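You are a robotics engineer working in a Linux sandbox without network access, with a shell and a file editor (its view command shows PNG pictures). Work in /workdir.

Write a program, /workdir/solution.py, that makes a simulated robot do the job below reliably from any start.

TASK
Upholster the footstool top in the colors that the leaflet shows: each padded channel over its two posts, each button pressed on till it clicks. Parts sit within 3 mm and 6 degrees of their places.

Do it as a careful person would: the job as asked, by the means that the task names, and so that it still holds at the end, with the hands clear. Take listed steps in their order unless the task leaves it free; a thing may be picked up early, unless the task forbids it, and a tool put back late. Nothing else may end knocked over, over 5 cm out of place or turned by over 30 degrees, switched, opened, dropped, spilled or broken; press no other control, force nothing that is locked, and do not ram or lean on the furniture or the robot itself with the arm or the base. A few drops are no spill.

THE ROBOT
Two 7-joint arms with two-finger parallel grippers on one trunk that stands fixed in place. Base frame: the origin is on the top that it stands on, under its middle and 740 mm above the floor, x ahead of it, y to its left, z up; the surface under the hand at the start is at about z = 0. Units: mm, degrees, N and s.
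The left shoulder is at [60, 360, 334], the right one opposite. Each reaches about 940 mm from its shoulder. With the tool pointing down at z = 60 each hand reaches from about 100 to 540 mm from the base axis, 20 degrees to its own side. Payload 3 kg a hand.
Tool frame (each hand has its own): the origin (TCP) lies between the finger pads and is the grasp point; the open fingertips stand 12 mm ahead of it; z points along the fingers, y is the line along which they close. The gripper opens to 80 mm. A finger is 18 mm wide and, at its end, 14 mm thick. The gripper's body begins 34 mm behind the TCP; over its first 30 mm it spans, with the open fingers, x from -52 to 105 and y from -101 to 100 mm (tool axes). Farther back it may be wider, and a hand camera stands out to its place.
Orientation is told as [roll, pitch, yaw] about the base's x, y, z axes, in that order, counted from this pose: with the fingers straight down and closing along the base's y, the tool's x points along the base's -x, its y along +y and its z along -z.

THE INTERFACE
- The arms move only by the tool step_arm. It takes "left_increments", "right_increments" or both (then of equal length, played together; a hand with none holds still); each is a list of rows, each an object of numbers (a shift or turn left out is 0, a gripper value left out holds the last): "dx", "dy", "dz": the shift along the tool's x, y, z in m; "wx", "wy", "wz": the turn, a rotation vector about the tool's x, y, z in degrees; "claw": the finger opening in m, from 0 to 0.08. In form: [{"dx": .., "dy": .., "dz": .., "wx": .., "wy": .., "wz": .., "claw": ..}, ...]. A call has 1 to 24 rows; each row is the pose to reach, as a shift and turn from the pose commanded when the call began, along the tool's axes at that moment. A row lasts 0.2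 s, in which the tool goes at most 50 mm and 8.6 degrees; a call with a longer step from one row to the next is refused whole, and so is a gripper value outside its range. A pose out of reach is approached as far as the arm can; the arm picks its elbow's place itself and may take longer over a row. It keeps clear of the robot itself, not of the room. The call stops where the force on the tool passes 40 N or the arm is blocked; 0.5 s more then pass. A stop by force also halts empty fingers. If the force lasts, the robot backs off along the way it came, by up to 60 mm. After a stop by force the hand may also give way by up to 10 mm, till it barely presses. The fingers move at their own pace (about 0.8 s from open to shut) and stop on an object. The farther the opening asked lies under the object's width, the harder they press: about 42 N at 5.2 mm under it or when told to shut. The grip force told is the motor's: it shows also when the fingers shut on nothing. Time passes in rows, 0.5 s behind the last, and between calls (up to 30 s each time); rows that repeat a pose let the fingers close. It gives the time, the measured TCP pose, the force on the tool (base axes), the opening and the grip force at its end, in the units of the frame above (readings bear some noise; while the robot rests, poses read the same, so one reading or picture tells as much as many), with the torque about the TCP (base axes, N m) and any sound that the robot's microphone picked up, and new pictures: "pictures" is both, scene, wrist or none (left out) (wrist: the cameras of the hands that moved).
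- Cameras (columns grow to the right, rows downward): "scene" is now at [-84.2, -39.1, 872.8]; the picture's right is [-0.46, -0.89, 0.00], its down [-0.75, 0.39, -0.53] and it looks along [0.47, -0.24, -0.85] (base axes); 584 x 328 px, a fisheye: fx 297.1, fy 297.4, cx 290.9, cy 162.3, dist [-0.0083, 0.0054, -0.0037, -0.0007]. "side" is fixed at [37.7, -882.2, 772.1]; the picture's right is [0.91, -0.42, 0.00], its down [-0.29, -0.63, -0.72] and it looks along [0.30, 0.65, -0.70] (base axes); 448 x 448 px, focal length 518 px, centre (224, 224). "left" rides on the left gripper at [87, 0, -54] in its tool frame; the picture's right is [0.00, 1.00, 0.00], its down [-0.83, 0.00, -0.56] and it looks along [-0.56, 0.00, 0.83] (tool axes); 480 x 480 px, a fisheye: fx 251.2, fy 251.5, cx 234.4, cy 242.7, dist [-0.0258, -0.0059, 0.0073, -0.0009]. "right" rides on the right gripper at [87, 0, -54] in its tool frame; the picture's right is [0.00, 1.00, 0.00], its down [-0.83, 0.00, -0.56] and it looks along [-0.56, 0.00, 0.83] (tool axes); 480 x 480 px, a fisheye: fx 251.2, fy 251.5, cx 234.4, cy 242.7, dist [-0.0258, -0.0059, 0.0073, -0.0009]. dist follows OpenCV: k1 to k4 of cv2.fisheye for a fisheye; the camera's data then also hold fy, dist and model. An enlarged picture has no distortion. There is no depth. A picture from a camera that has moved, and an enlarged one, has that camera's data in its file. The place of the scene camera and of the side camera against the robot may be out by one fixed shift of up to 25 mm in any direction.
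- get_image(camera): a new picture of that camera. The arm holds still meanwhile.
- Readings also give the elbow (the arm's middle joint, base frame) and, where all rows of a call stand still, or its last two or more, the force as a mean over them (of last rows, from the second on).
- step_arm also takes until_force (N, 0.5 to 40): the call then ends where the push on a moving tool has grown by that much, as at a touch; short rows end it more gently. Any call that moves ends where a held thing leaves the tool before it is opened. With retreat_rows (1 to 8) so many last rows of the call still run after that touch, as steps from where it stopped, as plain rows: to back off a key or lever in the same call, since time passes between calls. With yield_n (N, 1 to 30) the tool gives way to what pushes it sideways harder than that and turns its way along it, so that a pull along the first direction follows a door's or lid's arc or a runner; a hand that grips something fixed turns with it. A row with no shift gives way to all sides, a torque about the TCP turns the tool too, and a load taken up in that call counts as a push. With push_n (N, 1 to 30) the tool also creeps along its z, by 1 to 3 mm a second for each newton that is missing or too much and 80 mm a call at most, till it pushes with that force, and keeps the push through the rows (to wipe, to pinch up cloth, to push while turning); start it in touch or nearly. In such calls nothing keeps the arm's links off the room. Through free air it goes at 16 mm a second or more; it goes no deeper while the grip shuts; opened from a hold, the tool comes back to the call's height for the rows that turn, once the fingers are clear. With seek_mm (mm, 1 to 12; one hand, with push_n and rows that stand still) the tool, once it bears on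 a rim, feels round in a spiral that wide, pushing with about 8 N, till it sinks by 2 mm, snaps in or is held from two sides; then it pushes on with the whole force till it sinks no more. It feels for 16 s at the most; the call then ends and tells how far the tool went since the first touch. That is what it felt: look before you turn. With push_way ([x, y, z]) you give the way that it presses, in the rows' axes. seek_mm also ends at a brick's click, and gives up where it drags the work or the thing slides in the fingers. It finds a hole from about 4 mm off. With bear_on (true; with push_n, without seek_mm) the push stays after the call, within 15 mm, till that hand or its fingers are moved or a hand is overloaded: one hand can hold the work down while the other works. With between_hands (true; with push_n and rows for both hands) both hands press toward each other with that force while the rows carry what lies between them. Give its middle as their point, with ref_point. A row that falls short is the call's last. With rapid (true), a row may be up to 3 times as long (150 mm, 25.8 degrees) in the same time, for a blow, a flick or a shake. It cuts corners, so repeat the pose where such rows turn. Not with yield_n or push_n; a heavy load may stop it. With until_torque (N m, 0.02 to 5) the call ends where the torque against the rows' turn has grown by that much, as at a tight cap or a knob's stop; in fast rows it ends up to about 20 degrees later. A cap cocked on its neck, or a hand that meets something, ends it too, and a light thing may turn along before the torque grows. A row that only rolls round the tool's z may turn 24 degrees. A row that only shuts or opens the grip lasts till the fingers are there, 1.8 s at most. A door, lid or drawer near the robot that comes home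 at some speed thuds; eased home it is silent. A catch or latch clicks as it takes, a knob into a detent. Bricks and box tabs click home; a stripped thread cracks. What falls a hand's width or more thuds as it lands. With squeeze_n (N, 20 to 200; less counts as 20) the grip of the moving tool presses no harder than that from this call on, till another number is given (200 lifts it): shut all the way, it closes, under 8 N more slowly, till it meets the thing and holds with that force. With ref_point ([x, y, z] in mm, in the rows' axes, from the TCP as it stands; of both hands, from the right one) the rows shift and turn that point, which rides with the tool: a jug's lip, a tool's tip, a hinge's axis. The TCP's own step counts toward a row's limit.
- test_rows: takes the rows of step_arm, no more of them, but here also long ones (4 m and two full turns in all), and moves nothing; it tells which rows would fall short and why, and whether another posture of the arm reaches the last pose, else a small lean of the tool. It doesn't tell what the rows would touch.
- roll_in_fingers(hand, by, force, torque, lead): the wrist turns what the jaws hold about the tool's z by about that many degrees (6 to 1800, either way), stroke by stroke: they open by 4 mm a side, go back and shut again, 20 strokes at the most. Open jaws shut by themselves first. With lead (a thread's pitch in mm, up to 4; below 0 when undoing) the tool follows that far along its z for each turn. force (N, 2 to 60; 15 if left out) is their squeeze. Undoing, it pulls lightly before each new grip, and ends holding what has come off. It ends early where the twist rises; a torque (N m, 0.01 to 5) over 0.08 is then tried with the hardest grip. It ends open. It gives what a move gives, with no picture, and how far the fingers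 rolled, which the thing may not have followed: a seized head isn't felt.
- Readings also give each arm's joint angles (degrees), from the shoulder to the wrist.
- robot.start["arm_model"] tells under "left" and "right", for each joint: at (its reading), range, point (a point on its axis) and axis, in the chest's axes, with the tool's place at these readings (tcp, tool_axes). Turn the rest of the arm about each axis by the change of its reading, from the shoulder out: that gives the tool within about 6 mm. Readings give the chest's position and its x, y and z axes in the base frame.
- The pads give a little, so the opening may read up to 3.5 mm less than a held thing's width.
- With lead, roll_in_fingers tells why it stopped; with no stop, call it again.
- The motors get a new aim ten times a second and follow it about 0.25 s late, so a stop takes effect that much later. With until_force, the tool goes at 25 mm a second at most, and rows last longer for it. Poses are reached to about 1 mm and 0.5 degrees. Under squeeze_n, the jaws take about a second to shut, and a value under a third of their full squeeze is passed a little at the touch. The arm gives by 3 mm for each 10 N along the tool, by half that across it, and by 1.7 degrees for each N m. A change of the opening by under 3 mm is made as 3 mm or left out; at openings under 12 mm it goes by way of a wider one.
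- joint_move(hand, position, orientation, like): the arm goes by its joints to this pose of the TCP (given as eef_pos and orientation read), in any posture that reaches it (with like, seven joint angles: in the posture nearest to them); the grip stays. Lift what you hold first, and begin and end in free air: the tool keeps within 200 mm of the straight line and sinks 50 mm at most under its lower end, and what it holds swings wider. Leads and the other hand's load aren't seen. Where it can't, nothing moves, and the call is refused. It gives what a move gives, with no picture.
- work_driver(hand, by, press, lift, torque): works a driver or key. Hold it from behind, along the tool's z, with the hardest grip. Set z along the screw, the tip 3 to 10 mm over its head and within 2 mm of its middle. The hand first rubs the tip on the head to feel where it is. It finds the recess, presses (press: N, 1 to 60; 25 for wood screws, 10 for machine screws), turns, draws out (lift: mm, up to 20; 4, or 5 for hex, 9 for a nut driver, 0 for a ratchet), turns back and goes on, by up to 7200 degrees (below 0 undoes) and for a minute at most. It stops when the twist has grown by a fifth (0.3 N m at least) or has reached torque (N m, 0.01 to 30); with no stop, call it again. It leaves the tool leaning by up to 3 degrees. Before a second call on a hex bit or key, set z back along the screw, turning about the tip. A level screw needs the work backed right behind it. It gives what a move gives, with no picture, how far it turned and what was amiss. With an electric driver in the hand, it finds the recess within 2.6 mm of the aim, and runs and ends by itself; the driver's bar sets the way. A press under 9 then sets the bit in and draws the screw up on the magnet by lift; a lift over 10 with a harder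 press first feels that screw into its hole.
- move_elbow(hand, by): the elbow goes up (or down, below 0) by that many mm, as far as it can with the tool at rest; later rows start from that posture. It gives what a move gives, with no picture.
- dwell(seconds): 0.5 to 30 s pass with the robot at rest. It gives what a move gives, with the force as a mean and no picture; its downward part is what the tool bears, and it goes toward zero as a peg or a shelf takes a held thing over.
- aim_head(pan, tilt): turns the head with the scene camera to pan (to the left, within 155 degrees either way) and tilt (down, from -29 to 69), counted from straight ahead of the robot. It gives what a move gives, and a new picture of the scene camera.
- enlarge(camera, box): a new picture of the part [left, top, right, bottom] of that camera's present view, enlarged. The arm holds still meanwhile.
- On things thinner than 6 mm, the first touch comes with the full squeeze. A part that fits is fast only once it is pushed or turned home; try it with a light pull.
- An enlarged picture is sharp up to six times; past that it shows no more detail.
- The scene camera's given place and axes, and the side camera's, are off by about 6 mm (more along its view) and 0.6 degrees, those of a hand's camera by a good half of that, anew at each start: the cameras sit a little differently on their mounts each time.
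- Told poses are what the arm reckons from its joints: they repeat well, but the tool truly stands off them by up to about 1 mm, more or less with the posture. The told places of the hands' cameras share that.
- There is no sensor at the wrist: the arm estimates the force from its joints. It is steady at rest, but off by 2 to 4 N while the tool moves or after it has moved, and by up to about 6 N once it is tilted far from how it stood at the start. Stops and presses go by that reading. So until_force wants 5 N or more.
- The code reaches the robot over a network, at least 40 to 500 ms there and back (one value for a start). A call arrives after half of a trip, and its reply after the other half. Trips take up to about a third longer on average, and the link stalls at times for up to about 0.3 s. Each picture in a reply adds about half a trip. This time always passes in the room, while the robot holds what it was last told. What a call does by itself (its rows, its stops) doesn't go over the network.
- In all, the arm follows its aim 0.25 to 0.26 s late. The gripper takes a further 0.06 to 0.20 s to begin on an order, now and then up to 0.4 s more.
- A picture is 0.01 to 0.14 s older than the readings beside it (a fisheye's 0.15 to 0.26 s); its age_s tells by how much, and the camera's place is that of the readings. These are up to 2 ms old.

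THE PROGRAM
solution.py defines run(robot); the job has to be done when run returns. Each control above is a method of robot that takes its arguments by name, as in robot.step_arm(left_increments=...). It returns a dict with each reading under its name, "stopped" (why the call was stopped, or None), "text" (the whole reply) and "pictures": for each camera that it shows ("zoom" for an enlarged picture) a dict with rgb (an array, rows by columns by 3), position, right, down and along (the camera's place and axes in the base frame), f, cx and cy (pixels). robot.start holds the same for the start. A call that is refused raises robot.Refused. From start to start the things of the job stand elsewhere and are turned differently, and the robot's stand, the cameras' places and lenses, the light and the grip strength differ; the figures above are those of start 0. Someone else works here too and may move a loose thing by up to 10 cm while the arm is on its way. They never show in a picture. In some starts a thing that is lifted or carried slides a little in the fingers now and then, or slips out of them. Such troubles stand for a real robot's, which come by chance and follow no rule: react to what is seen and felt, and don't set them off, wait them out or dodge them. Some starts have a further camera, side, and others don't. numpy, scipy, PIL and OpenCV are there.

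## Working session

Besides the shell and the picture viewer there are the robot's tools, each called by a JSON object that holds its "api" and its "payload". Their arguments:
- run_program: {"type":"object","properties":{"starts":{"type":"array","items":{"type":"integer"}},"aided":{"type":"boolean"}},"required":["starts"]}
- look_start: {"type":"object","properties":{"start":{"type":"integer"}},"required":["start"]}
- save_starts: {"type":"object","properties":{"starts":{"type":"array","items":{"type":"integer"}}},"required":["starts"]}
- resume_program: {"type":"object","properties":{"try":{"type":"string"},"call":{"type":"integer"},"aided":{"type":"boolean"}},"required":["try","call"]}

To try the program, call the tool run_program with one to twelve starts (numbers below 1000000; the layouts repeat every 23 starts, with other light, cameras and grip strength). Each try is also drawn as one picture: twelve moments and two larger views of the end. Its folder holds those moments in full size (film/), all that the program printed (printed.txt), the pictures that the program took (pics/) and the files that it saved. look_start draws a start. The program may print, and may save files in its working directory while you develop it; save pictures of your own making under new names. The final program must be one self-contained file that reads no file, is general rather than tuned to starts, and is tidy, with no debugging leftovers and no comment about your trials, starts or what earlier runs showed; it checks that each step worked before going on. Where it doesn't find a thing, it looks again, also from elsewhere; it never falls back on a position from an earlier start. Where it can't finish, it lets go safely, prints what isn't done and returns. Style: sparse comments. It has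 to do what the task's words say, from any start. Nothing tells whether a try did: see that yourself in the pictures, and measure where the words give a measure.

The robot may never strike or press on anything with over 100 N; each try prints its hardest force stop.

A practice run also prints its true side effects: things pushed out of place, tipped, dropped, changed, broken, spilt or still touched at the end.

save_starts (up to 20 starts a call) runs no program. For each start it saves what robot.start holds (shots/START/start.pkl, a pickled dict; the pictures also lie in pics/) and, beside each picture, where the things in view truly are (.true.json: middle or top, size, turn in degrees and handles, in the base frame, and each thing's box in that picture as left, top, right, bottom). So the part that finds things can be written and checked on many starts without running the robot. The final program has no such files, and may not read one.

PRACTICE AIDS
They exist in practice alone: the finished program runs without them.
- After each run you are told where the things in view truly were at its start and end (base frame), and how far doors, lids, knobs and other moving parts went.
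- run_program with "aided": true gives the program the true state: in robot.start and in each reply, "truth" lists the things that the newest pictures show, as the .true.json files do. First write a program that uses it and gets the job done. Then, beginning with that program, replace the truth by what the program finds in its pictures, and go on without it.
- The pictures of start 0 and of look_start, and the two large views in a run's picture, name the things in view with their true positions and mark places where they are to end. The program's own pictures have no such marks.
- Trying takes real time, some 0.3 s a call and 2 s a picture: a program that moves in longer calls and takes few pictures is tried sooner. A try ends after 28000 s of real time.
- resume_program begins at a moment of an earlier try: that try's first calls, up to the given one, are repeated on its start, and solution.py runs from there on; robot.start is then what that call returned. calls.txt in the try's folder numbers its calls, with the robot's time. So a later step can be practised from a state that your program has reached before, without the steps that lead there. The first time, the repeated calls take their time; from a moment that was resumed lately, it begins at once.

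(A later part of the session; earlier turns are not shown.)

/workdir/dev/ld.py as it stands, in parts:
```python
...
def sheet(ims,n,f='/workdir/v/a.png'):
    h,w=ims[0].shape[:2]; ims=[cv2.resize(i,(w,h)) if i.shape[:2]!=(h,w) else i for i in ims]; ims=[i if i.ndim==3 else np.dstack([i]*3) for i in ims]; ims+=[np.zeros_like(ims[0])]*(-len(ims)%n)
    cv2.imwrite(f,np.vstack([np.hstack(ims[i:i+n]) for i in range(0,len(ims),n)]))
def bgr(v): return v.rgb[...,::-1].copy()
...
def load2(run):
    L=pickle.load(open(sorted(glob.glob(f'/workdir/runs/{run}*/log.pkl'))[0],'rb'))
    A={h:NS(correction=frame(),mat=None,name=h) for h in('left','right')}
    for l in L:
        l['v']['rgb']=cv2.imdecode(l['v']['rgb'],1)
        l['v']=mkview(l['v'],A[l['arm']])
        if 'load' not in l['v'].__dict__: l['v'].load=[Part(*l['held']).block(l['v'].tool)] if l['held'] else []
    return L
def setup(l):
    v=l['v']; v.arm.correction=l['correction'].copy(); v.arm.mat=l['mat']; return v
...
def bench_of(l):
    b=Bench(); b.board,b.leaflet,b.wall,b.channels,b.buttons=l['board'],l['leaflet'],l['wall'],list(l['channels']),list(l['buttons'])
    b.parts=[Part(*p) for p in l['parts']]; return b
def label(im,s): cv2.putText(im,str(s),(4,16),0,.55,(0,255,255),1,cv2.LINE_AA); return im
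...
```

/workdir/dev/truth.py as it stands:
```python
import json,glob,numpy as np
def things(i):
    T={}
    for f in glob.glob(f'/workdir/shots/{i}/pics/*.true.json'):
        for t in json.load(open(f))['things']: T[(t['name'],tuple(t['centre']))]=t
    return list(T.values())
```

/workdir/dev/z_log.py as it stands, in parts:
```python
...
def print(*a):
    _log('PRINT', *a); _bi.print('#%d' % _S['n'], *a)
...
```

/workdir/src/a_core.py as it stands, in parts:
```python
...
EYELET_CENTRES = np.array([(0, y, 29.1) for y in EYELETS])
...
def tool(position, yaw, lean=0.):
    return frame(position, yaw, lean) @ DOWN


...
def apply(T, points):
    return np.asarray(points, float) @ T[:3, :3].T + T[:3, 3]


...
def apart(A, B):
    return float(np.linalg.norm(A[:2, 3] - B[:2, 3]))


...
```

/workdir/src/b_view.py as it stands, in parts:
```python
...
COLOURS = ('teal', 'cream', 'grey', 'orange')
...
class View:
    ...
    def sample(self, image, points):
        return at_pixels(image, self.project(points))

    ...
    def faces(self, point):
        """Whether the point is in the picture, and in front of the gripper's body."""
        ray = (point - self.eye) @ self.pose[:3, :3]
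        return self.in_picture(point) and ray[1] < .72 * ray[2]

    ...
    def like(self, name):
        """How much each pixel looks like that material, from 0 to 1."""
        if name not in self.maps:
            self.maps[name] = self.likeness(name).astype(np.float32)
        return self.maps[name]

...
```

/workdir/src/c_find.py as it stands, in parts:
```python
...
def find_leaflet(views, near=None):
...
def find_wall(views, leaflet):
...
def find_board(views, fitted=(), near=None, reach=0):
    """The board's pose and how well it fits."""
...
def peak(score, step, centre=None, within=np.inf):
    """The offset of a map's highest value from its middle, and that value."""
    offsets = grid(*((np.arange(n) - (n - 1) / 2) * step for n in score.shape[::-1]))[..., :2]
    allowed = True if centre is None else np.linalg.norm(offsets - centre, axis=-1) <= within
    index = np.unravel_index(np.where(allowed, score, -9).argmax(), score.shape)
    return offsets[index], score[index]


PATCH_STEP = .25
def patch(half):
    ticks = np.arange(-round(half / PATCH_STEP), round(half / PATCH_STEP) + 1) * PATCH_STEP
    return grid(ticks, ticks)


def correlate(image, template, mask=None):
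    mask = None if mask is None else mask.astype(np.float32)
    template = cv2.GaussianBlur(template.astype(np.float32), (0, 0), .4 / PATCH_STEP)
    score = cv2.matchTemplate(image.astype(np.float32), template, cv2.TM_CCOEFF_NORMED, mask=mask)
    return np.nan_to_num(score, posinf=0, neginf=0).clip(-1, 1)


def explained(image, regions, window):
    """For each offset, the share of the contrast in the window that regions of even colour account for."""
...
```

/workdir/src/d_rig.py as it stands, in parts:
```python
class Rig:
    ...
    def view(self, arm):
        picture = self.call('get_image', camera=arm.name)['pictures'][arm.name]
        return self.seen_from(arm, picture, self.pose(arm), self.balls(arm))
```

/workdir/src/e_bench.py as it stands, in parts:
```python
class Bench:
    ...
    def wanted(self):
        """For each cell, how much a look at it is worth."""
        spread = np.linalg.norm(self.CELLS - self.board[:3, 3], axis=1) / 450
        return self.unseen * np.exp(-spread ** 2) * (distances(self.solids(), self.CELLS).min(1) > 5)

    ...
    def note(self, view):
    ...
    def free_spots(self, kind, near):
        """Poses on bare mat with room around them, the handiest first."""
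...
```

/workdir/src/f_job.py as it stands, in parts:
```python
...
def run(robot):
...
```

```bash
cd /workdir && cut -c1-200 runs/020_start101/trace.txt | awk '$1>=20 && $1<=260' | grep -v POSTURE | head -130
```

```text
  20   22.0   view 6 (347.6 -153.1 90.1 y-100.1 t0.1)
  23   24.9   view 7 (316.9 -178.6 135.1 y-139.9 t0.1)
  26   27.9   view 8 (317.3 -153.6 189.9 y-179.8 t0.1)
  26   27.9  calibrate -> (1.2 0.9 -4.3 y-0.1 t0.0)(344.2 -152.2 -0.0 y-93.9 t0.0)
  33   50.5   view 9 (344.3 -152.5 259.8 y99.7 t0.2)
  36   53.6   view 10 (374.0 -100.0 135.3 y60.1 t0.2)
  40   59.9   view 11 (363.2 -144.9 135.3 y-160.0 t0.2)
  43   63.0   view 12 (344.3 -152.5 90.2 y160.1 t0.1)
  47   69.1   view 13 (381.5 -138.4 135.1 y20.3 t0.2)
  50   72.0   view 14 (372.1 -162.5 189.9 y-19.8 t0.0)
  50   72.0  calibrate -> (1.6 -0.1 -8.0 y-0.3 t0.9)(343.7 -152.8 -0.0 y-93.9 t0.0)
  53   85.6  view 15 (363.6 -263.5 239.8 y-20.4 t14.8)
  53   85.6 get_bearings -> [(474.2 -164.3 0.0 y-90.0 t0.0) (680.2 -164.2 0.0 y-90.0 t0.0) (343.7 -152.8 -0.0 y-93.9 t0.0)](['teal', 'cream', 'grey', 'orange'], ['cream', 'cream', 'orange', 'orange', 
  53   85.6 lay_channel 0
  53   85.6  pick right teal channel(304.6 57.2 0.0 y98.4 t0.0)0.64 grip0/0/0 way0.1(304.6 57.2 31.0 y8.4 t0.0)[0.0, 0.0, 50.0][60.0, 13.0, -0.0, 141.0, -0.0, 26.0, 51.0]
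  54   86.9   enter right way0.1(304.6 57.2 31.0 y8.4 t0.0)[0.0, 0.0, 50.0][60.0, 13.0, -0.0, 141.0, -0.0, 26.0, 51.0]
  58   91.6    view 16 (304.6 57.4 105.9 y8.4 t0.2)
  58   91.6   sight -> teal channel(306.1 60.2 0.0 y99.1 t0.0)2.50
  60   95.6    view 17 (306.2 60.0 55.9 y8.9 t0.3)
  60   95.6   sight -> teal channel(306.3 60.1 0.0 y98.9 t0.0)2.50
  63  100.8   view 18 (306.3 60.0 31.2 y8.9 t0.2)
  63  100.8   check_load -> teal channel(0.1 -0.1 30.9 y89.8 t0.2)1.00
  64  103.9  thread right (-84.8 0.0 14.0 y-0.0 t0.0)
  64  103.9   enter right way0.0(349.7 -68.1 44.9 y-4.1 t0.2)[0.0, 0.0, 50.0][45.0, 2.0, 0.0, 154.0, 0.0, 24.0, 49.0]
  68  107.0   view 19 (349.7 -68.4 120.0 y-4.1 t0.2)
  68  107.0   check_load -> teal channel(0.1 -0.1 30.9 y89.8 t0.2)1.00
  68  107.0   track -> True(344.4 -153.3 -0.1 y-94.0 t0.0)
  70  110.5   view 20 (350.2 -68.8 88.6 y-4.1 t0.2)
  70  110.5   check_load -> teal channel(0.1 -0.1 30.9 y89.8 t0.2)1.00
  70  110.5   track -> True(344.8 -153.3 -0.1 y-94.4 t0.0)
  72  115.7      ! step_arm stopped in row 8 (right hand): the force on the tool changed by as muc None [351.4, -68.3, 70.8] [-1.0, -2.0, 0.0]
  74  117.3   view 21 (351.3 -68.7 89.1 y-4.6 t0.6)
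  74  117.3   check_load -> teal channel(0.1 -0.1 30.9 y89.8 t0.2)1.00
  74  117.3   track -> True(344.4 -152.9 -0.1 y-94.3 t0.0)
  76  121.7      ! step_arm stopped in row 6 (right hand): the force on the tool changed by as muc None [352.7, -68.4, 77.2] [0.0, -2.0, -0.0]
  78  123.3   view 22 (353.0 -68.2 88.9 y-4.6 t0.1)
  78  123.3   check_load -> teal channel(-0.1 -0.1 31.0 y89.8 t0.2)1.00
  78  123.3   track -> True(344.0 -153.4 -0.0 y-94.0 t0.0)
  80  125.6   view 23 (350.0 -68.6 88.7 y-4.1 t0.1)
  80  125.6   check_load -> teal channel(-0.1 -0.1 31.0 y89.8 t0.1)1.00
  80  125.6   track -> True(344.5 -153.0 0.0 y-93.9 t0.0)
  82  130.8      ! step_arm stopped in row 10 (right hand): the force on the tool changed by as mu None [349.2, -67.5, 70.7] [-0.0, -2.0, -1.0]
  84  132.5   view 24 (347.3 -68.9 89.1 y-4.1 t0.3)
  84  132.5   check_load -> teal channel(-0.1 -0.1 31.0 y89.8 t0.1)1.00
  84  132.5   track -> True(343.9 -153.1 -0.0 y-93.7 t0.0)
  86  137.0      ! step_arm stopped in row 6 (right hand): the force on the tool changed by as muc None [353.0, -68.4, 77.6] [1.0, -1.0, 0.0]
  88  138.7   view 25 (353.3 -68.5 89.2 y-3.7 t0.2)
  88  138.7   check_load -> teal channel(-0.1 -0.1 31.0 y89.8 t0.1)1.00
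  88  138.7   track -> True(343.6 -152.9 -0.1 y-93.5 t0.0)
  90  141.0   view 26 (348.6 -68.9 89.0 y-3.7 t0.2)
  90  141.0   check_load -> teal channel(-0.1 -0.1 31.0 y89.8 t0.1)1.00
  90  141.0   track -> True(344.0 -152.9 -0.1 y-93.6 t0.0)
  92  145.8      ! step_arm stopped in row 7 (right hand): the force on the tool changed by as muc None [346.4, -67.6, 78.4] [1.0, 0.0, -1.0]
  93  147.4 PRINT the teal channel does not go on
  94  148.7 set_down right
  94  148.7  enter right way0.9(179.9 -0.1 31.0 y89.8 t0.1)[0.0, 0.0, 50.0][72.0, 1.0, -0.0, 160.0, -0.0, 19.0, -18.0]
  98  153.2  view 27 (179.7 0.1 106.1 y89.6 t0.1)
 101  160.7  release -> teal channel(179.8 0.6 0.4 y0.3 t0.1)1.00
 102  162.8 lay_channel 0
 102  162.8  pick right teal channel(179.8 0.6 0.0 y0.3 t0.0)1.00 grip0/0/0 way0.8(179.8 0.6 31.0 y90.3 t0.0)[0.0, 0.0, 50.0][72.0, 1.0, -0.0, 160.0, -0.0, 19.0, -19.0]
 102  162.8   enter right way0.8(179.8 0.6 31.0 y90.3 t0.0)[0.0, 0.0, 50.0][72.0, 1.0, -0.0, 160.0, -0.0, 19.0, -19.0]
 106  166.0    view 28 (180.1 0.2 106.2 y90.1 t0.3)
 106  166.0   sight -> teal channel(179.8 0.7 0.0 y-0.2 t0.0)2.50
 108  169.5    view 29 (179.3 0.4 55.9 y90.1 t0.4)
 108  169.5   sight -> teal channel(179.8 0.7 0.0 y-0.2 t0.0)2.50
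 111  174.8   view 30 (179.8 1.2 31.0 y89.6 t0.1)
 111  174.8   check_load -> teal channel(0.3 -0.1 30.8 y89.8 t0.1)1.00
 112  177.6  thread right (-84.8 0.0 14.0 y-0.0 t0.0)
 112  177.6   enter right way0.1(349.6 -68.2 44.8 y-3.7 t0.1)[0.0, 0.0, 50.0][45.0, 2.0, 0.0, 154.0, 0.0, 23.0, 49.0]
 116  182.2   view 31 (349.6 -67.8 119.5 y-3.4 t0.2)
 116  182.2   check_load -> teal channel(0.3 -0.1 30.9 y89.8 t0.1)1.00
 116  182.2   track -> True(343.5 -152.9 -0.2 y-93.6 t0.0)
 118  185.5   view 32 (348.7 -68.8 89.0 y-3.9 t0.2)
 118  185.5   check_load -> teal channel(0.3 -0.1 30.9 y89.8 t0.1)1.00
 118  185.5   track -> True(344.0 -152.8 -0.1 y-93.8 t0.0)
 120  192.1      ! step_arm stopped in row 17 (right hand): the force on the tool changed by as mu None [349.7, -67.9, 44.9] [-0.0, -1.0, 2.0]
 121  193.8   release -> teal channel(349.5 -67.9 14.0 y-94.2 t0.3)1.00
 123  195.7  view 33 (349.5 -68.4 114.8 y-3.9 t0.2)
 123  195.7  track -> True(343.5 -152.7 -0.2 y-93.8 t0.0)
 123  195.7 lay_channel 1
 123  195.7  pick right cream channel(530.4 154.6 0.0 y95.6 t0.0)0.68 grip0/45/0 way0.8(575.1 159.0 31.0 y5.6 t0.0)[0.0, 25.0, 55.0][46.0, 51.0, 0.0, 73.0, -0.0, 55.0, 41.0]
 123  195.7   enter right way0.8(575.1 159.0 31.0 y5.6 t0.0)[0.0, 25.0, 55.0][46.0, 51.0, 0.0, 73.0, -0.0, 55.0, 41.0]
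 128  204.8    view 34 (575.1 184.3 111.3 y5.6 t0.2)
 128  204.8 PRINT the cream channel is not where it was
 128  204.8 lay_channel 1
 128  204.8  pick right cream channel(573.8 224.4 0.0 y95.5 t0.0)1.15 grip0/0/0 way0.0(573.8 224.4 31.0 y5.5 t0.0)[0.0, 0.0, 50.0][49.0, 59.0, 0.0, 59.0, -0.0, 61.0, 43.0]
 128  204.8   enter right way0.0(573.8 224.4 31.0 y5.5 t0.0)[0.0, 0.0, 50.0][49.0, 59.0, 0.0, 59.0, -0.0, 61.0, 43.0]
 132  209.0    view 35 (574.0 224.8 106.1 y5.6 t0.2)
 132  209.0   sight -> cream channel(574.5 224.4 0.0 y95.1 t0.0)2.50
 134  212.5    view 36 (574.3 223.8 55.8 y5.1 t0.3)
 134  212.5   sight -> cream channel(574.4 224.5 0.0 y95.3 t0.0)2.50
 137  217.9   view 37 (574.6 224.5 31.0 y5.1 t0.4)
 137  217.9   check_load -> cream channel(0.3 -0.2 30.8 y90.0 t0.1)1.00
 138  220.6  thread right (-28.2 0.0 14.0 y-0.0 t0.0)
 138  220.6   enter right way0.1(345.8 -124.3 44.6 y-3.8 t0.1)[0.0, 0.0, 50.0][39.0, -3.0, 0.0, 162.0, 0.0, 22.0, 43.0]
 140  225.6 PRINT the cream channel slipped out of the fingers
 140  225.6 lay_channel 1
 140  225.6  scout
 143  229.2   view 38 (279.0 -38.6 225.8 y12.4 t0.3)
 143  229.2  scout
 146  233.5   view 39 (407.6 19.0 260.5 y39.3 t0.3)
 146  233.5  scout
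 153  246.9   view 40 (-211.2 -64.2 243.8 y178.9 t0.2)
 153  246.9  scout
 158  259.9   view 41 (435.8 -513.9 292.4 y113.5 t0.1)
 158  259.9  scout
 161  265.1   view 42 (341.0 -111.9 215.4 y169.7 t0.2)
 161  265.1  scout
 165  274.0   view 43 (1.6 -753.3 215.3 y67.0 t0.1)
 165  274.0  scout
 172  290.1   view 44 (421.1 291.9 216.8 y12.1 t0.1)
 172  290.1  scout
 177  300.7   view 45 (448.3 -597.1 217.7 y-124.7 t0.1)
 177  300.7  scout
 182  310.8   view 46 (109.6 79.5 213.6 y144.6 t0.1)
 182  310.8  scout
 189  325.9   view 47 (-2.0 681.6 291.1 y50.7 t0.0)
 189  325.9  scout
 197  347.9   view 48 (-212.0 -145.2 331.6 y163.1 t0.1)
 197  347.9  scout
 205  371.7   view 49 (-120.7 -648.7 285.0 y-59.2 t0.1)
 205  371.7  scout
 209  380.6   view 50 (370.4 542.2 309.9 y-36.9 t0.1)
 209  380.6 PRINT no cream channel is in sight
 209  380.6 lay_channel 1
 209  380.6  scout
 214  392.3   view 51 (-193.1 147.5 282.3 y44.2 t0.1)
 214  392.3  scout
 218  401.7   view 52 (330.1 -98.5 251.8 y-102.8 t0.1)
 218  401.7  scout
```

View /workdir/runs/020_start101/film.png

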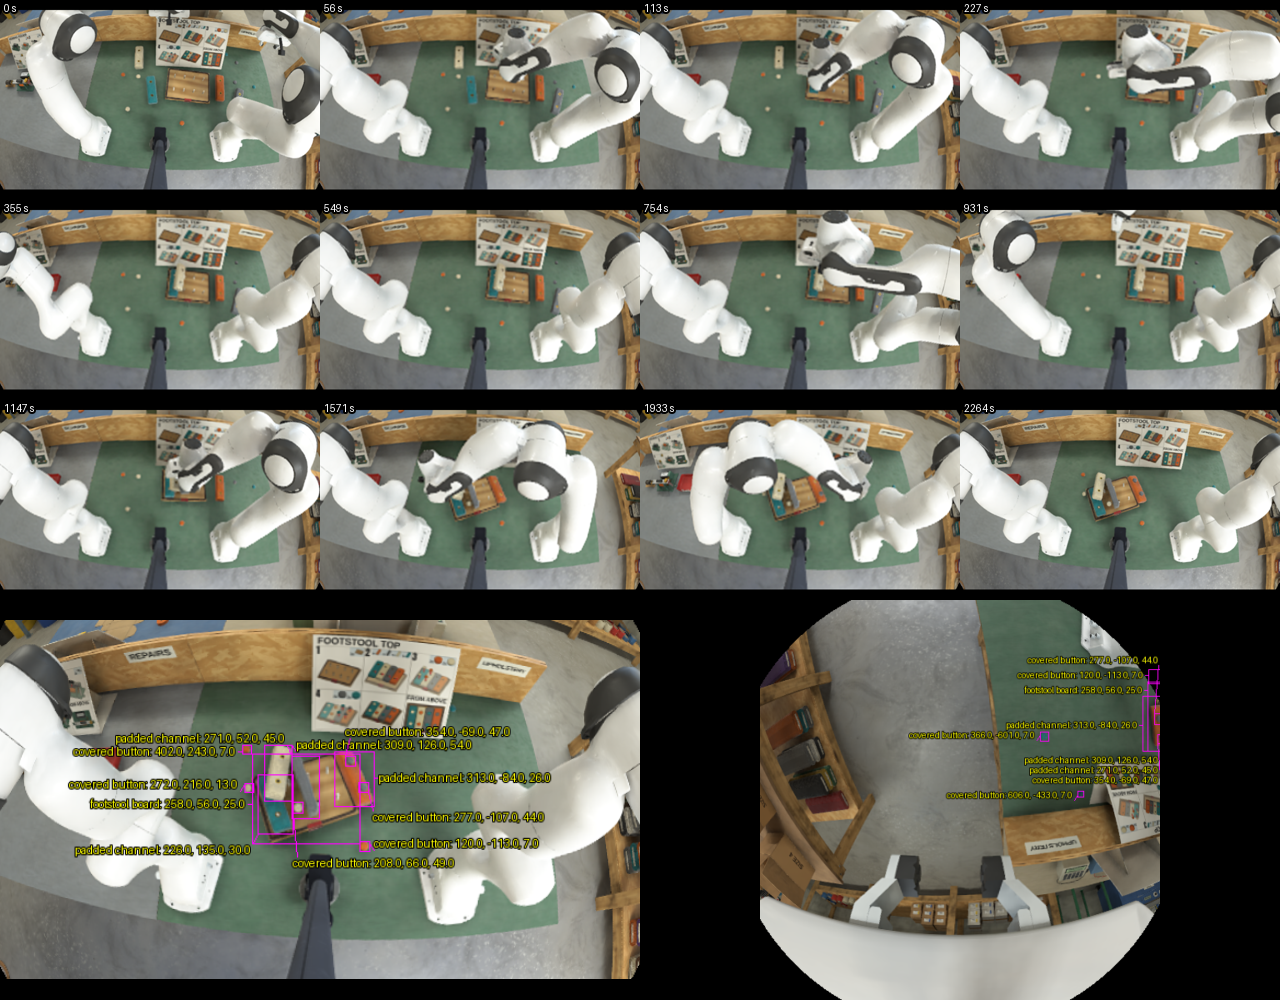

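```bash
cd /workdir && cut -c1-220 runs/020_start100/trace.txt | awk '($1>=50 && $1<=155) || ($1>=212 && $1<=240)' | grep -v POSTURE | grep -v "lay_channel"| head -90; grep -h "slipped" runs/018*/printed.txt; grep -B8 -A12 "slipped" runs/020_start95/trace.txt | cut -c1-200
```

```text
  52   92.1   view 13 (216.8 -220.3 135.0 y-159.9 t0.0)
  52   92.1  calibrate -> (4.0 0.2 -4.2 y0.1 t0.4)(254.4 -206.7 -0.0 y-129.5 t0.0)
  56  111.0  view 14 (426.5 -195.9 239.8 y28.0 t14.9)
  56  111.0 get_bearings -> [(426.2 -38.5 0.0 y-41.3 t0.0) (562.8 116.7 0.0 y-44.9 t0.0) (254.4 -206.7 -0.0 y-129.5 t0.0)](['teal', 'cream', 'grey', 'orange'], ['cream', 'cream', 'orange', 'orange', 'teal', 'teal', 'grey
  56  111.0  pick right teal channel(100.6 -76.7 0.0 y127.6 t0.0)0.70 grip15/60/0 way0.4(148.1 -40.1 31.0 y37.6 t15.0)[0.0, 0.0, 50.0][72.0, -1.0, -0.0, 159.0, 15.0, 35.0, 21.0]
  57  117.2   enter right way0.4(148.1 -40.1 31.0 y37.6 t15.0)[0.0, 0.0, 50.0][72.0, -1.0, -0.0, 159.0, 15.0, 35.0, 21.0]
  61  121.2    view 15 (152.9 -36.3 105.1 y37.3 t14.8)
  61  121.2   sight -> teal channel(99.3 -73.8 0.0 y127.6 t0.0)2.50
  63  124.5    view 16 (152.9 -33.5 55.1 y37.7 t15.1)
  63  124.5   sight -> teal channel(99.7 -73.7 0.0 y127.5 t0.0)2.50
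  66  129.6   view 17 (146.1 -37.2 31.3 y37.8 t15.1)
  66  129.6   check_load -> teal channel(49.5 0.1 45.5 y89.8 t15.0)1.00
  67  132.2  set_down right (-84.8 0.0 14.0 y-0.0 t0.0)
  67  132.2 PRINT there is no room to lay the teal channel down
  67  132.2 set_down right
  67  132.2  enter right way1.5(197.6 -521.9 31.2 y-135.2 t15.0)[0.0, 0.0, 50.0][-50.0, 8.0, -27.0, 160.0, -142.0, -27.0, -158.0]
  69  139.8      REFUSED joint_move it found no way there; nothing moved [9.0, 2.0, -33.0, 160.0, -86.0, -2.0, -90.0] [-50.0, 8.0, -27.0, 160.0, -142.0, -27.0, -158.0]
  74  145.5  view 18 (192.7 -526.3 105.3 y-135.1 t15.0)
  77  153.1  release -> teal channel(239.8 -480.1 0.2 y134.9 t0.1)1.00
  78  155.1  pick right teal channel(239.8 -480.1 0.0 y134.9 t0.0)1.00 grip0/0/0 way1.2(239.8 -480.1 31.0 y-135.1 t0.0)[0.0, 0.0, 50.0][35.0, 7.0, -76.0, 159.0, -160.0, -21.0, -104.0]
  78  155.1   enter right way1.2(239.8 -480.1 31.0 y-135.1 t0.0)[0.0, 0.0, 50.0][35.0, 7.0, -76.0, 159.0, -160.0, -21.0, -104.0]
  82  161.0    view 19 (239.7 -480.3 106.3 y-134.9 t0.3)
  82  161.0   sight -> teal channel(240.5 -480.1 0.0 y135.1 t0.0)2.50
  84  164.3    view 20 (240.5 -479.9 56.1 y-135.0 t0.3)
  84  164.3   sight -> teal channel(240.5 -480.1 0.0 y134.8 t0.0)2.50
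  87  169.0   view 21 (240.8 -480.4 30.2 y-135.4 t0.1)
  87  169.0   check_load -> teal channel(-0.3 0.1 30.1 y89.8 t0.1)1.00
  88  172.1  thread right (-84.8 0.0 14.0 y-0.0 t0.0)
  88  172.1   enter right way0.7(308.5 -141.3 44.1 y140.3 t0.1)[0.0, 0.0, 50.0][42.0, -9.0, -0.0, 169.0, -0.0, 20.0, -99.0]
  89  173.8       REFUSED joint_move it found no way there; nothing moved [52.0, 7.0, -89.0, 156.0, -151.0, -23.0, -98.0] [47.0, -1.0, -44.0, 162.0, -76.0, -1.0, -98.0]
  92  181.5 PRINT the teal channel slipped out of the fingers
  92  181.5  scout
  95  185.7   view 22 (348.9 -106.7 224.5 y-161.8 t0.1)
  95  185.7  scout
  98  191.8   view 23 (280.0 -130.7 335.6 y105.2 t0.3)
  98  191.8 PRINT no hand gets at the teal channel
  98  191.8  scout
 102  198.2   view 24 (684.5 -609.8 299.8 y-33.7 t0.1)
 102  198.2 PRINT no hand gets at the teal channel
 102  198.2  scout
 109  217.3   view 25 (-248.8 65.0 256.5 y-180.0 t0.2)
 109  217.3 PRINT no hand gets at the teal channel
 109  217.3  scout
 112  225.2      REFUSED joint_move it found no way there; nothing moved [120.0, -63.0, 6.0, 125.0, 7.0, 109.0, -73.0] [74.0, -14.0, -0.0, 143.0, 0.0, 52.0, -128.0]
 116  230.8   view 26 (178.3 66.4 279.6 y-157.2 t0.1)
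 116  230.8 PRINT no hand gets at the teal channel
 116  230.8  scout
 120  237.6   view 27 (668.6 -321.7 296.4 y66.3 t0.2)
 120  237.6 PRINT no hand gets at the teal channel
 120  237.6  scout
 124  245.0   view 28 (10.6 -672.7 333.1 y25.7 t0.3)
 124  245.0 PRINT no hand gets at the teal channel
 124  245.0  pick left cream channel(148.5 136.3 0.0 y134.1 t0.0)1.06 grip0/0/0 way1.4(148.5 136.3 31.0 y44.1 t0.0)[0.0, 0.0, 50.0][-0.0, 17.0, 81.0, 157.0, 139.0, -25.0, -18.0]
 125  247.7   enter left way1.4(148.5 136.3 31.0 y44.1 t0.0)[0.0, 0.0, 50.0][-0.0, 17.0, 81.0, 157.0, 139.0, -25.0, -18.0]
 133  261.1    view 29 (148.0 136.0 105.8 y44.2 t0.2)
 133  261.1   sight -> cream channel(147.6 136.1 0.0 y134.6 t0.0)2.50
 135  264.4    view 30 (148.0 136.8 56.0 y44.3 t0.1)
 135  264.4   sight -> cream channel(147.5 136.2 0.0 y134.6 t0.0)2.50
 138  269.6   view 31 (147.7 136.0 31.2 y44.8 t0.4)
 138  269.6   check_load -> cream channel(-0.8 -0.1 31.2 y90.2 t0.0)1.00
 139  272.6 PRINT the cream channel slipped out of the fingers
 139  272.6  scout
 143  279.3   view 32 (130.6 50.6 308.8 y-5.7 t0.2)
 143  279.3  pick left cream channel(145.1 138.1 0.0 y135.2 t0.0)0.95 grip0/0/0 way1.3(145.1 138.1 31.0 y45.2 t0.0)[0.0, 0.0, 50.0][10.0, 10.0, 67.0, 155.0, 155.0, -22.0, -35.0]
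 144  282.1   enter left way1.3(145.1 138.1 31.0 y45.2 t0.0)[0.0, 0.0, 50.0][10.0, 10.0, 67.0, 155.0, 155.0, -22.0, -35.0]
 149  289.4    view 33 (144.7 137.8 106.2 y45.0 t0.1)
 149  289.4   sight -> cream channel(146.5 137.9 0.0 y135.1 t0.0)2.50
 151  292.8    view 34 (146.3 138.3 55.7 y45.1 t0.1)
 151  292.8   sight -> cream channel(146.8 138.1 0.0 y135.3 t0.0)2.50
 154  297.5   view 35 (147.1 138.0 30.8 y45.6 t0.1)
 154  297.5   check_load -> cream channel(0.6 -0.1 30.6 y90.1 t0.2)1.00
 155  300.1  thread left (-28.2 0.0 14.0 y-0.0 t0.0)
 155  300.1   enter left way0.2(272.9 -185.2 44.6 y-39.4 t0.2)[0.0, 0.0, 50.0][69.0, 24.0, 0.0, 120.0, 0.0, 36.0, 29.0]
 155  300.1       REFUSED joint_move it found no way there; nothing moved [5.0, 12.0, 74.0, 156.0, 149.0, -23.0, -28.0] [37.0, 18.0, 37.0, 138.0, 75.0, 6.0, 1.0]
 215  413.6   view 47 (217.3 -212.3 100.1 y140.8 t0.4)
 215  413.6   check_load -> grey channel(27.5 0.3 29.9 y90.3 t0.7)1.00
 215  413.6   track -> True(254.0 -207.3 0.2 y-129.5 t0.0)
 217  416.4   view 48 (214.9 -211.3 88.1 y140.8 t0.5)
 217  416.4   check_load -> grey channel(27.5 0.3 29.8 y90.3 t0.8)1.00
 217  416.4   track -> True(254.0 -207.3 0.2 y-129.6 t0.0)
 219  422.7      ! step_arm stopped in row 13 (right hand): the force on the tool changed by as mu None [215.4, -211.1, 58.1] [1.0, -2.0, -1.0]
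 220  423.9   release -> grey channel(236.8 -229.0 28.7 y50.3 t0.1)1.00
 222  425.5  view 49 (215.4 -211.4 113.7 y140.8 t0.9)
 222  425.5  track -> True(253.7 -206.7 -0.0 y-129.6 t0.0)
 222  425.5  pick right orange channel(439.5 -248.0 0.0 y135.5 t0.0)0.90 grip0/60/0 way0.3(481.6 -205.2 31.0 y45.5 t0.0)[0.0, 0.0, 50.0][20.0, 9.0, 0.0, 147.0, 0.0, 23.0, -25.0]
 222  425.5   enter right way0.3(481.6 -205.2 31.0 y45.5 t0.0)[0.0, 0.0, 50.0][20.0, 9.0, 0.0, 147.0, 0.0, 23.0, -25.0]
 227  435.1    view 50 (481.7 -205.5 106.2 y45.7 t0.1)
 227  435.1   sight -> orange channel(439.7 -248.9 0.0 y135.7 t0.0)2.50
 229  438.2    view 51 (481.6 -205.7 56.0 y45.7 t0.1)
 229  438.2 PRINT the orange channel is not where it was
#158 the grey channel slipped out of the fingers
#495 the orange channel slipped out of the fingers
#563 the orange channel slipped out of the fingers
#678 the cream button slipped out of the fingers
 173  288.8  pick right orange channel(464.6 -233.0 0.0 y138.7 t0.0)0.96 grip0/0/0 way0.2(464.6 -233.0 31.0 y48.7 t0.0)[0.0, 0.0, 50.0][17.0, 6.0, 0.0, 152.0, -0.0, 22.0, -31.0]
 173  288.8   enter right way0.2(464.6 -233.0 31.0 y48.7 t0.0)[0.0, 0.0, 50.0][17.0, 6.0, 0.0, 152.0, -0.0, 22.0, -31.0]
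 177  294.5    view 45 (464.5 -232.6 105.9 y48.8 t0.0)
 177  294.5   sight -> orange channel(464.7 -233.0 0.0 y139.5 t0.0)2.50
 179  298.3    view 46 (464.9 -233.4 56.1 y49.3 t0.1)
 179  298.3   sight -> orange channel(464.5 -233.2 0.0 y139.5 t0.0)2.50
 182  303.3   view 47 (464.6 -233.0 31.3 y49.3 t0.1)
 182  303.3   check_load -> orange channel(-0.1 0.0 31.3 y90.0 t0.0)1.00
 183  305.8 PRINT the orange channel slipped out of the fingers
 183  305.8 lay_channel 3
 183  305.8  scout
 186  309.4   view 48 (459.6 -298.0 234.3 y4.4 t0.1)
 186  309.4  pick right orange channel(462.5 -233.7 0.0 y139.3 t0.0)0.90 grip0/0/0 way0.2(462.5 -233.7 31.0 y49.3 t0.0)[0.0, 0.0, 50.0][17.0, 6.0, 0.0, 152.0, -0.0, 22.0, -32.0]
 187  311.9   enter right way0.2(462.5 -233.7 31.0 y49.3 t0.0)[0.0, 0.0, 50.0][17.0, 6.0, 0.0, 152.0, -0.0, 22.0, -32.0]
 191  315.5    view 49 (462.5 -233.8 105.9 y49.2 t0.1)
 191  315.5   sight -> orange channel(463.2 -233.4 0.0 y138.9 t0.0)2.50
 193  318.9    view 50 (463.3 -233.6 55.8 y49.2 t0.1)
 193  318.9   sight -> orange channel(463.3 -233.3 0.0 y138.9 t0.0)2.50
 196  323.7   view 51 (463.6 -232.8 31.3 y48.7 t0.4)
 196  323.7   check_load -> orange channel(0.4 -0.2 31.3 y89.9 t0.0)1.00
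 197  326.5  thread right (84.8 0.0 14.0 y-0.0 t0.0)
```

```bash
cd /workdir && export OMP_NUM_THREADS=1 OPENBLAS_NUM_THREADS=1; cat > dev/u1.py <<'E'
exec(open('/workdir/dev/ld.py').read())
ims=[];C={}
for a in sys.argv[2:]:
    if '_' in a: run=a; L=C[run]=C.get(run) or load2(run)
    else: ims.append(label(bgr(L[int(a)]['v']),run[9:]+':'+a))
sheet(ims,int(sys.argv[1]))
E
python3 dev/u1.py 3 020_start100 22 23 51 020_start101 39 42 52; python3 - <<'E'
exec(open('/workdir/dev/ld.py').read())
L=load2('020_start101')
for t in L[42]['truth']:
    if 'chan' in t['name']: print(t)
E
```

```text
{'name': 'padded channel', 'centre': [349.0, -67.0, 30.0], 'size': [54.0, 170.0, 32.0], 'yaw': -94.0, 'tilt': 0, 'foot_top_z': [14.0, 46.0]}
{'name': 'padded channel', 'centre': [373.0, -98.0, 59.0], 'size': [54.0, 170.0, 32.0], 'yaw': -102.0, 'tilt': 41, 'foot_top_z': [24.0, 94.0]}
{'name': 'padded channel', 'centre': [258.0, -454.0, 16.0], 'size': [54.0, 170.0, 32.0], 'yaw': -110.0, 'tilt': 0, 'foot_top_z': [0.0, 32.0]}
{'name': 'padded channel', 'centre': [339.0, -344.0, 16.0], 'size': [54.0, 170.0, 32.0], 'yaw': -95.0, 'tilt': 0, 'foot_top_z': [0.0, 32.0]}
```

View /workdir/v/a.png

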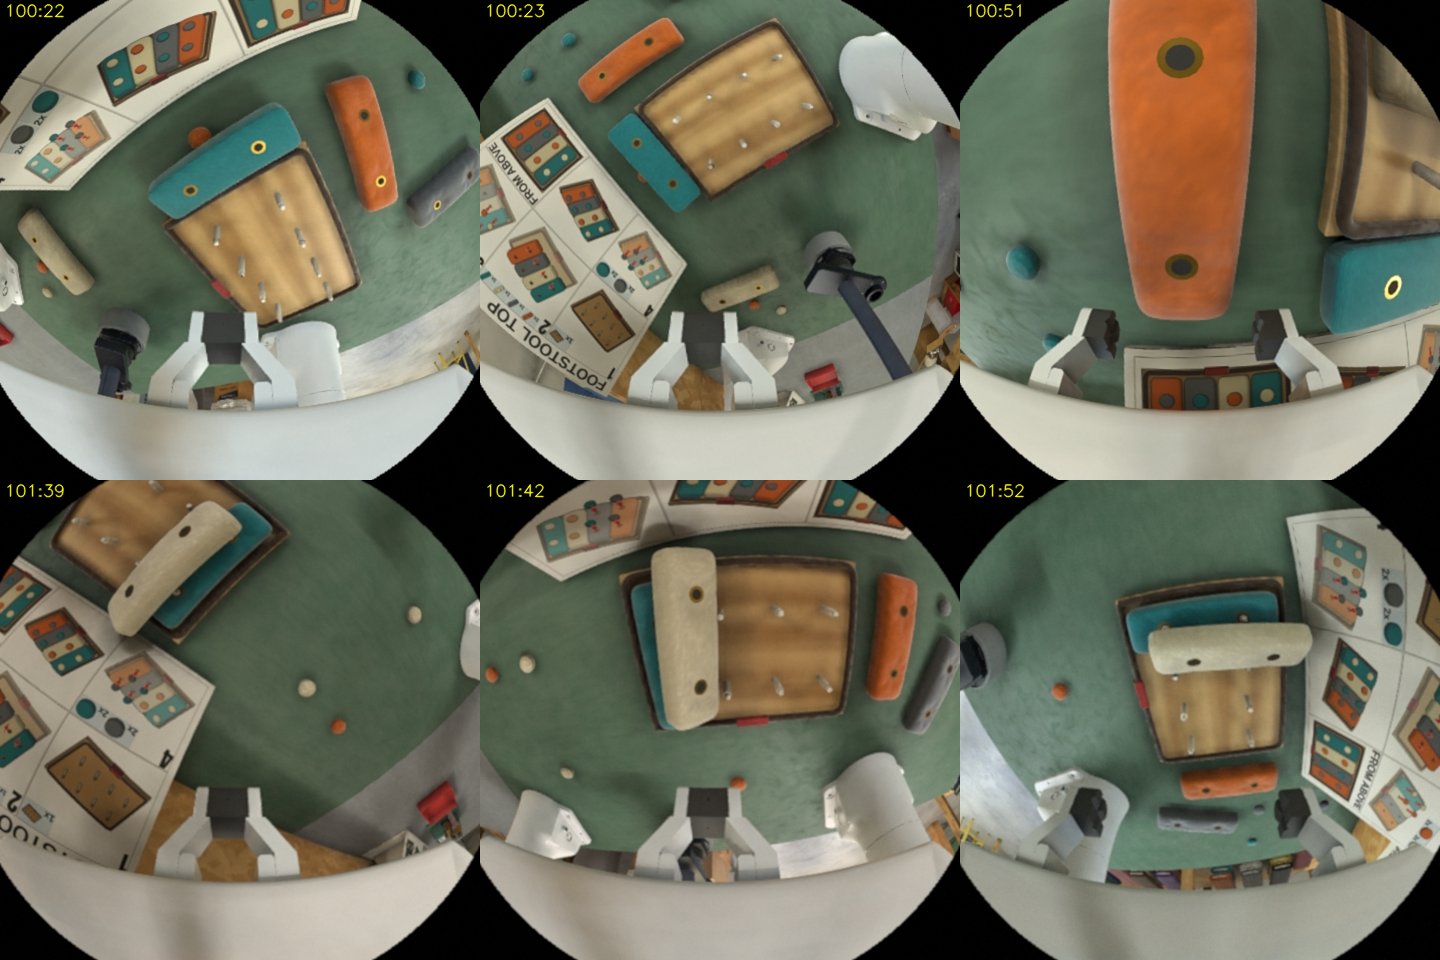

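```bash
cd /workdir && export OMP_NUM_THREADS=1 OPENBLAS_NUM_THREADS=1; cat > dev/w2.py <<'E'
exec(open('/workdir/dev/ld.py').read())
import tracemalloc,resource
L=load2('020_start101'); print(resource.getrusage(0).ru_maxrss/1e3)
def m(n,f):
    tracemalloc.start(); t=time.time(); r=f(); print(n,round(tracemalloc.get_traced_memory()[1]/1e6),round(tracemalloc.get_traced_memory()[0]/1e6),round(time.time()-t,1)); tracemalloc.stop(); return r
v=setup(L[2]); b=bench_of(L[16])
m('leaflet',lambda:find_leaflet([v])); m('board',lambda:find_board([v])); m('wall',lambda:find_wall([setup(l) for l in L[:3]],b.leaflet))
V=[setup(l) for l in L[9:15]]
m('board6',lambda:find_board(V,(),b.board,10))
m('note',lambda:[b.note(v) for v in V])
m('free',lambda:b.free_spots('channel',np.zeros(3)))
m('wanted',lambda:b.wanted())
print(resource.getrusage(0).ru_maxrss/1e3)
E
python3 dev/w2.py
cat > dev/w3.py <<'E'
exec(open('/workdir/dev/ld.py').read())
ims=[]
for run,ids in (('020_start100',(22,23)),('020_start101',(39,42,52)),('020_start95',(48,))):
    L=load2(run)
    for i in ids:
        v=setup(L[i]); im=np.zeros((480,480,3))
        for c,col in zip(COLOURS,((255,200,0),(200,255,255),(255,0,255),(0,100,255))): im+=(v.like(c)*v.clear)[...,None]*col
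        ims.append(np.clip(im+.15*bgr(v),0,255).astype(np.uint8))
sheet(ims,3)
E
python3 dev/w3.py
```

```text
276.676
leaflet 68 19 0.8
board 39 26 1.0
wall 78 37 0.3
board6 191 188 0.9
note 39 22 1.5
free 236 0 0.4
wanted 2 0 0.0
826.44
```

View /workdir/v/a.png

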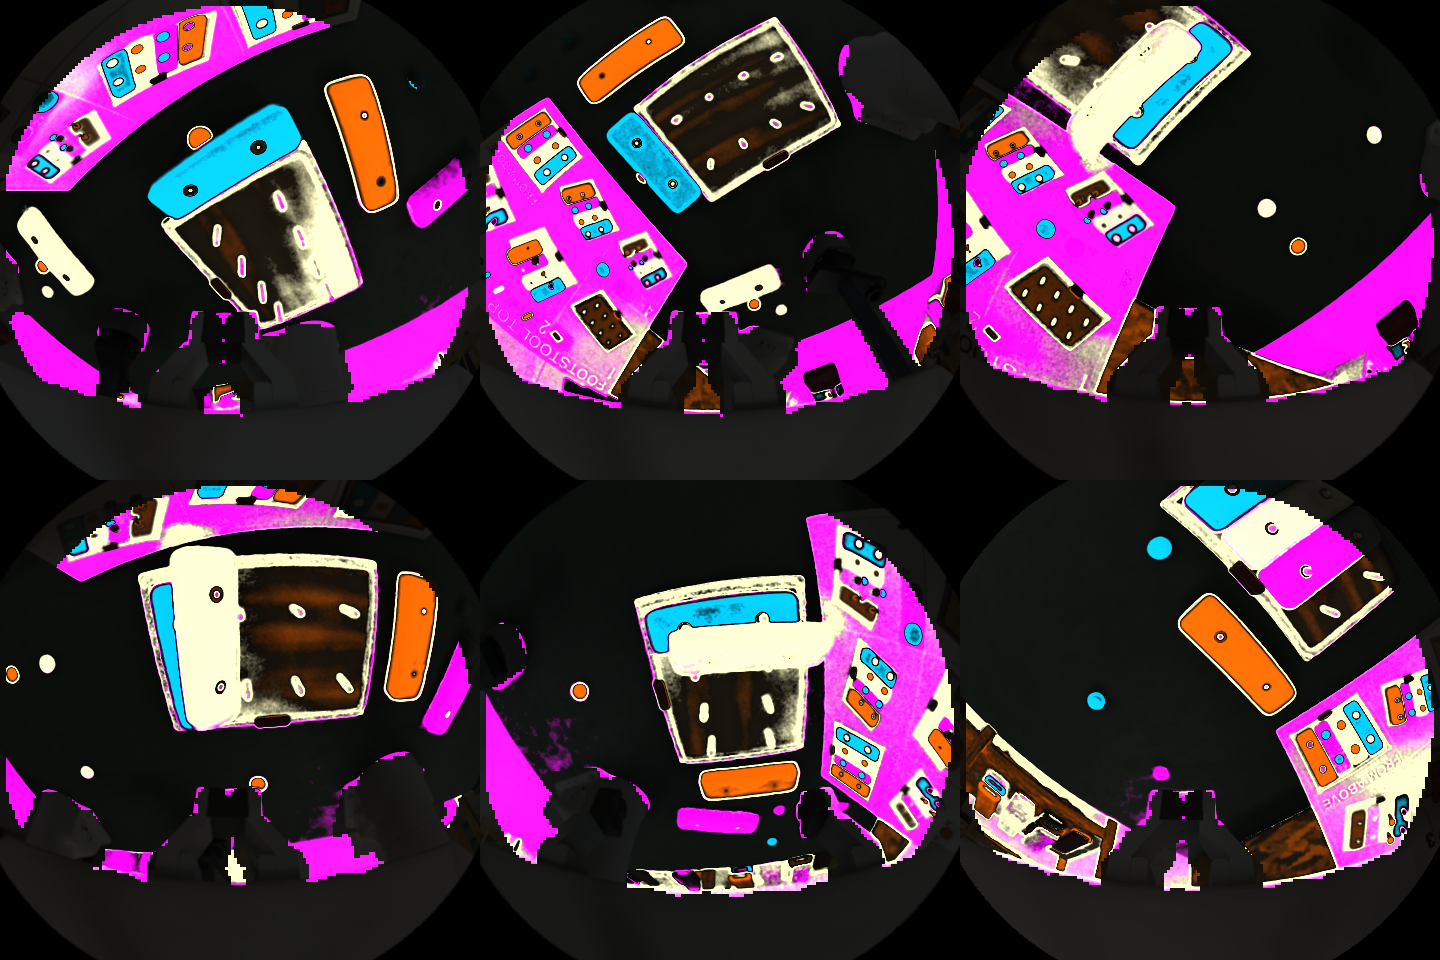

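```bash
cd /workdir && export OMP_NUM_THREADS=1 OPENBLAS_NUM_THREADS=1; cat > dev/w4.py <<'E'
exec(open('/workdir/dev/ld.py').read())
def old(view,pose,centre,reach):
    radius=np.linalg.norm(patch(10)[..., :2], axis=-1); ring, hole = (radius > 5) & (radius < 8), radius <= 5
    logs = view.sample(view.logs, apply(pose, centre + patch(10 + reach))); gold = logs[..., 0] - logs[..., 2]
    score = correlate(gold, ring, radius < 7.5) + correlate(logs[..., 0], ~hole, radius < 7.5)
    return peak(score + np.abs(correlate(gold, radius < 8, radius > 5.5)), PATCH_STEP)
def new(view,pose,centre,reach):
    radius=np.linalg.norm(patch(11)[..., :2], axis=-1)
    tones=view.sample(view.tones, apply(pose, centre + patch(11 + reach)))
    return peak(explained(tones + 1.5 * (tones - tones.mean(-1, keepdims=True)), [radius<4.9,radius<7.9], radius<11),PATCH_STEP)
R=[];ims=[]
for s in (94,95,100,101):
    L=load2('020_start%d'%s)
    for i,l in enumerate(L):
        if not('pick' in l['tag'] or 'thread' in l['tag']) or 'lay_channel' not in l['tag']: continue
        v=setup(l)
        if l['held']: pose=v.tool@l['held'][2]; col=l['held'][1]
        else:
            P=[p for p in l['parts'] if p[0]=='channel']
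            if not P: continue
            p=min(P,key=lambda p:apart(p[2],v.tool)); pose=p[2]; col=p[1]
        for c in EYELET_CENTRES:
            if v.faces(apply(pose,c)):
                a,sa=old(v,pose,c,8); b,sb=new(v,pose,c,8); f=new(v,pose,c*[1,0,1]+[6,0,0],8)[1]
                R.append((s,i,sa,sb,f,*(b-a),np.linalg.norm(apply(pose,c)-v.eye)))
                if sa<1.5 or sb<.75 or np.abs(b-a).max()>.6:
                    im=v.sample(v.rgb,apply(pose,c+patch(16)))[...,::-1].copy()
                    for o,cc in((a,(255,0,0)),(b,(0,255,0))): cv2.circle(im,tuple((64+o*4).astype(int)),2,cc,-1)
                    cv2.putText(im,'%d:%d %.1f %.2f'%(s,i,sa,sb),(0,10),0,.36,(0,255,255)); ims.append(im)
        v.maps={}; [v.__dict__.pop(k,0) for k in('logs','tones','chroma')]
R=np.array(R); print(len(R),len(ims)); print(np.percentile(R[:,2:],[0,2,10,50,90,98,100],axis=0).round(2))
sheet(ims[:60],10)
E
python3 dev/w4.py
```

```text
238 17
[[ 9.1000e-01  8.0000e-02  8.0000e-02 -1.0000e+00 -1.0250e+01  6.2580e+01]
 [ 1.2400e+00  6.3000e-01  1.0000e-01 -6.3000e-01 -3.1000e-01  7.0360e+01]
 [ 1.7700e+00  8.5000e-01  1.4000e-01 -2.5000e-01 -2.5000e-01  7.7560e+01]
 [ 2.3400e+00  9.0000e-01  2.3000e-01  0.0000e+00  0.0000e+00  1.3868e+02]
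 [ 2.6900e+00  9.6000e-01  3.5000e-01  0.0000e+00  0.0000e+00  1.5977e+02]
 [ 2.7500e+00  9.7000e-01  4.6000e-01  5.6000e-01  2.5000e-01  1.8992e+02]
 [ 2.7700e+00  9.7000e-01  5.7000e-01  8.2500e+00  3.7500e+00  1.9225e+02]]
```

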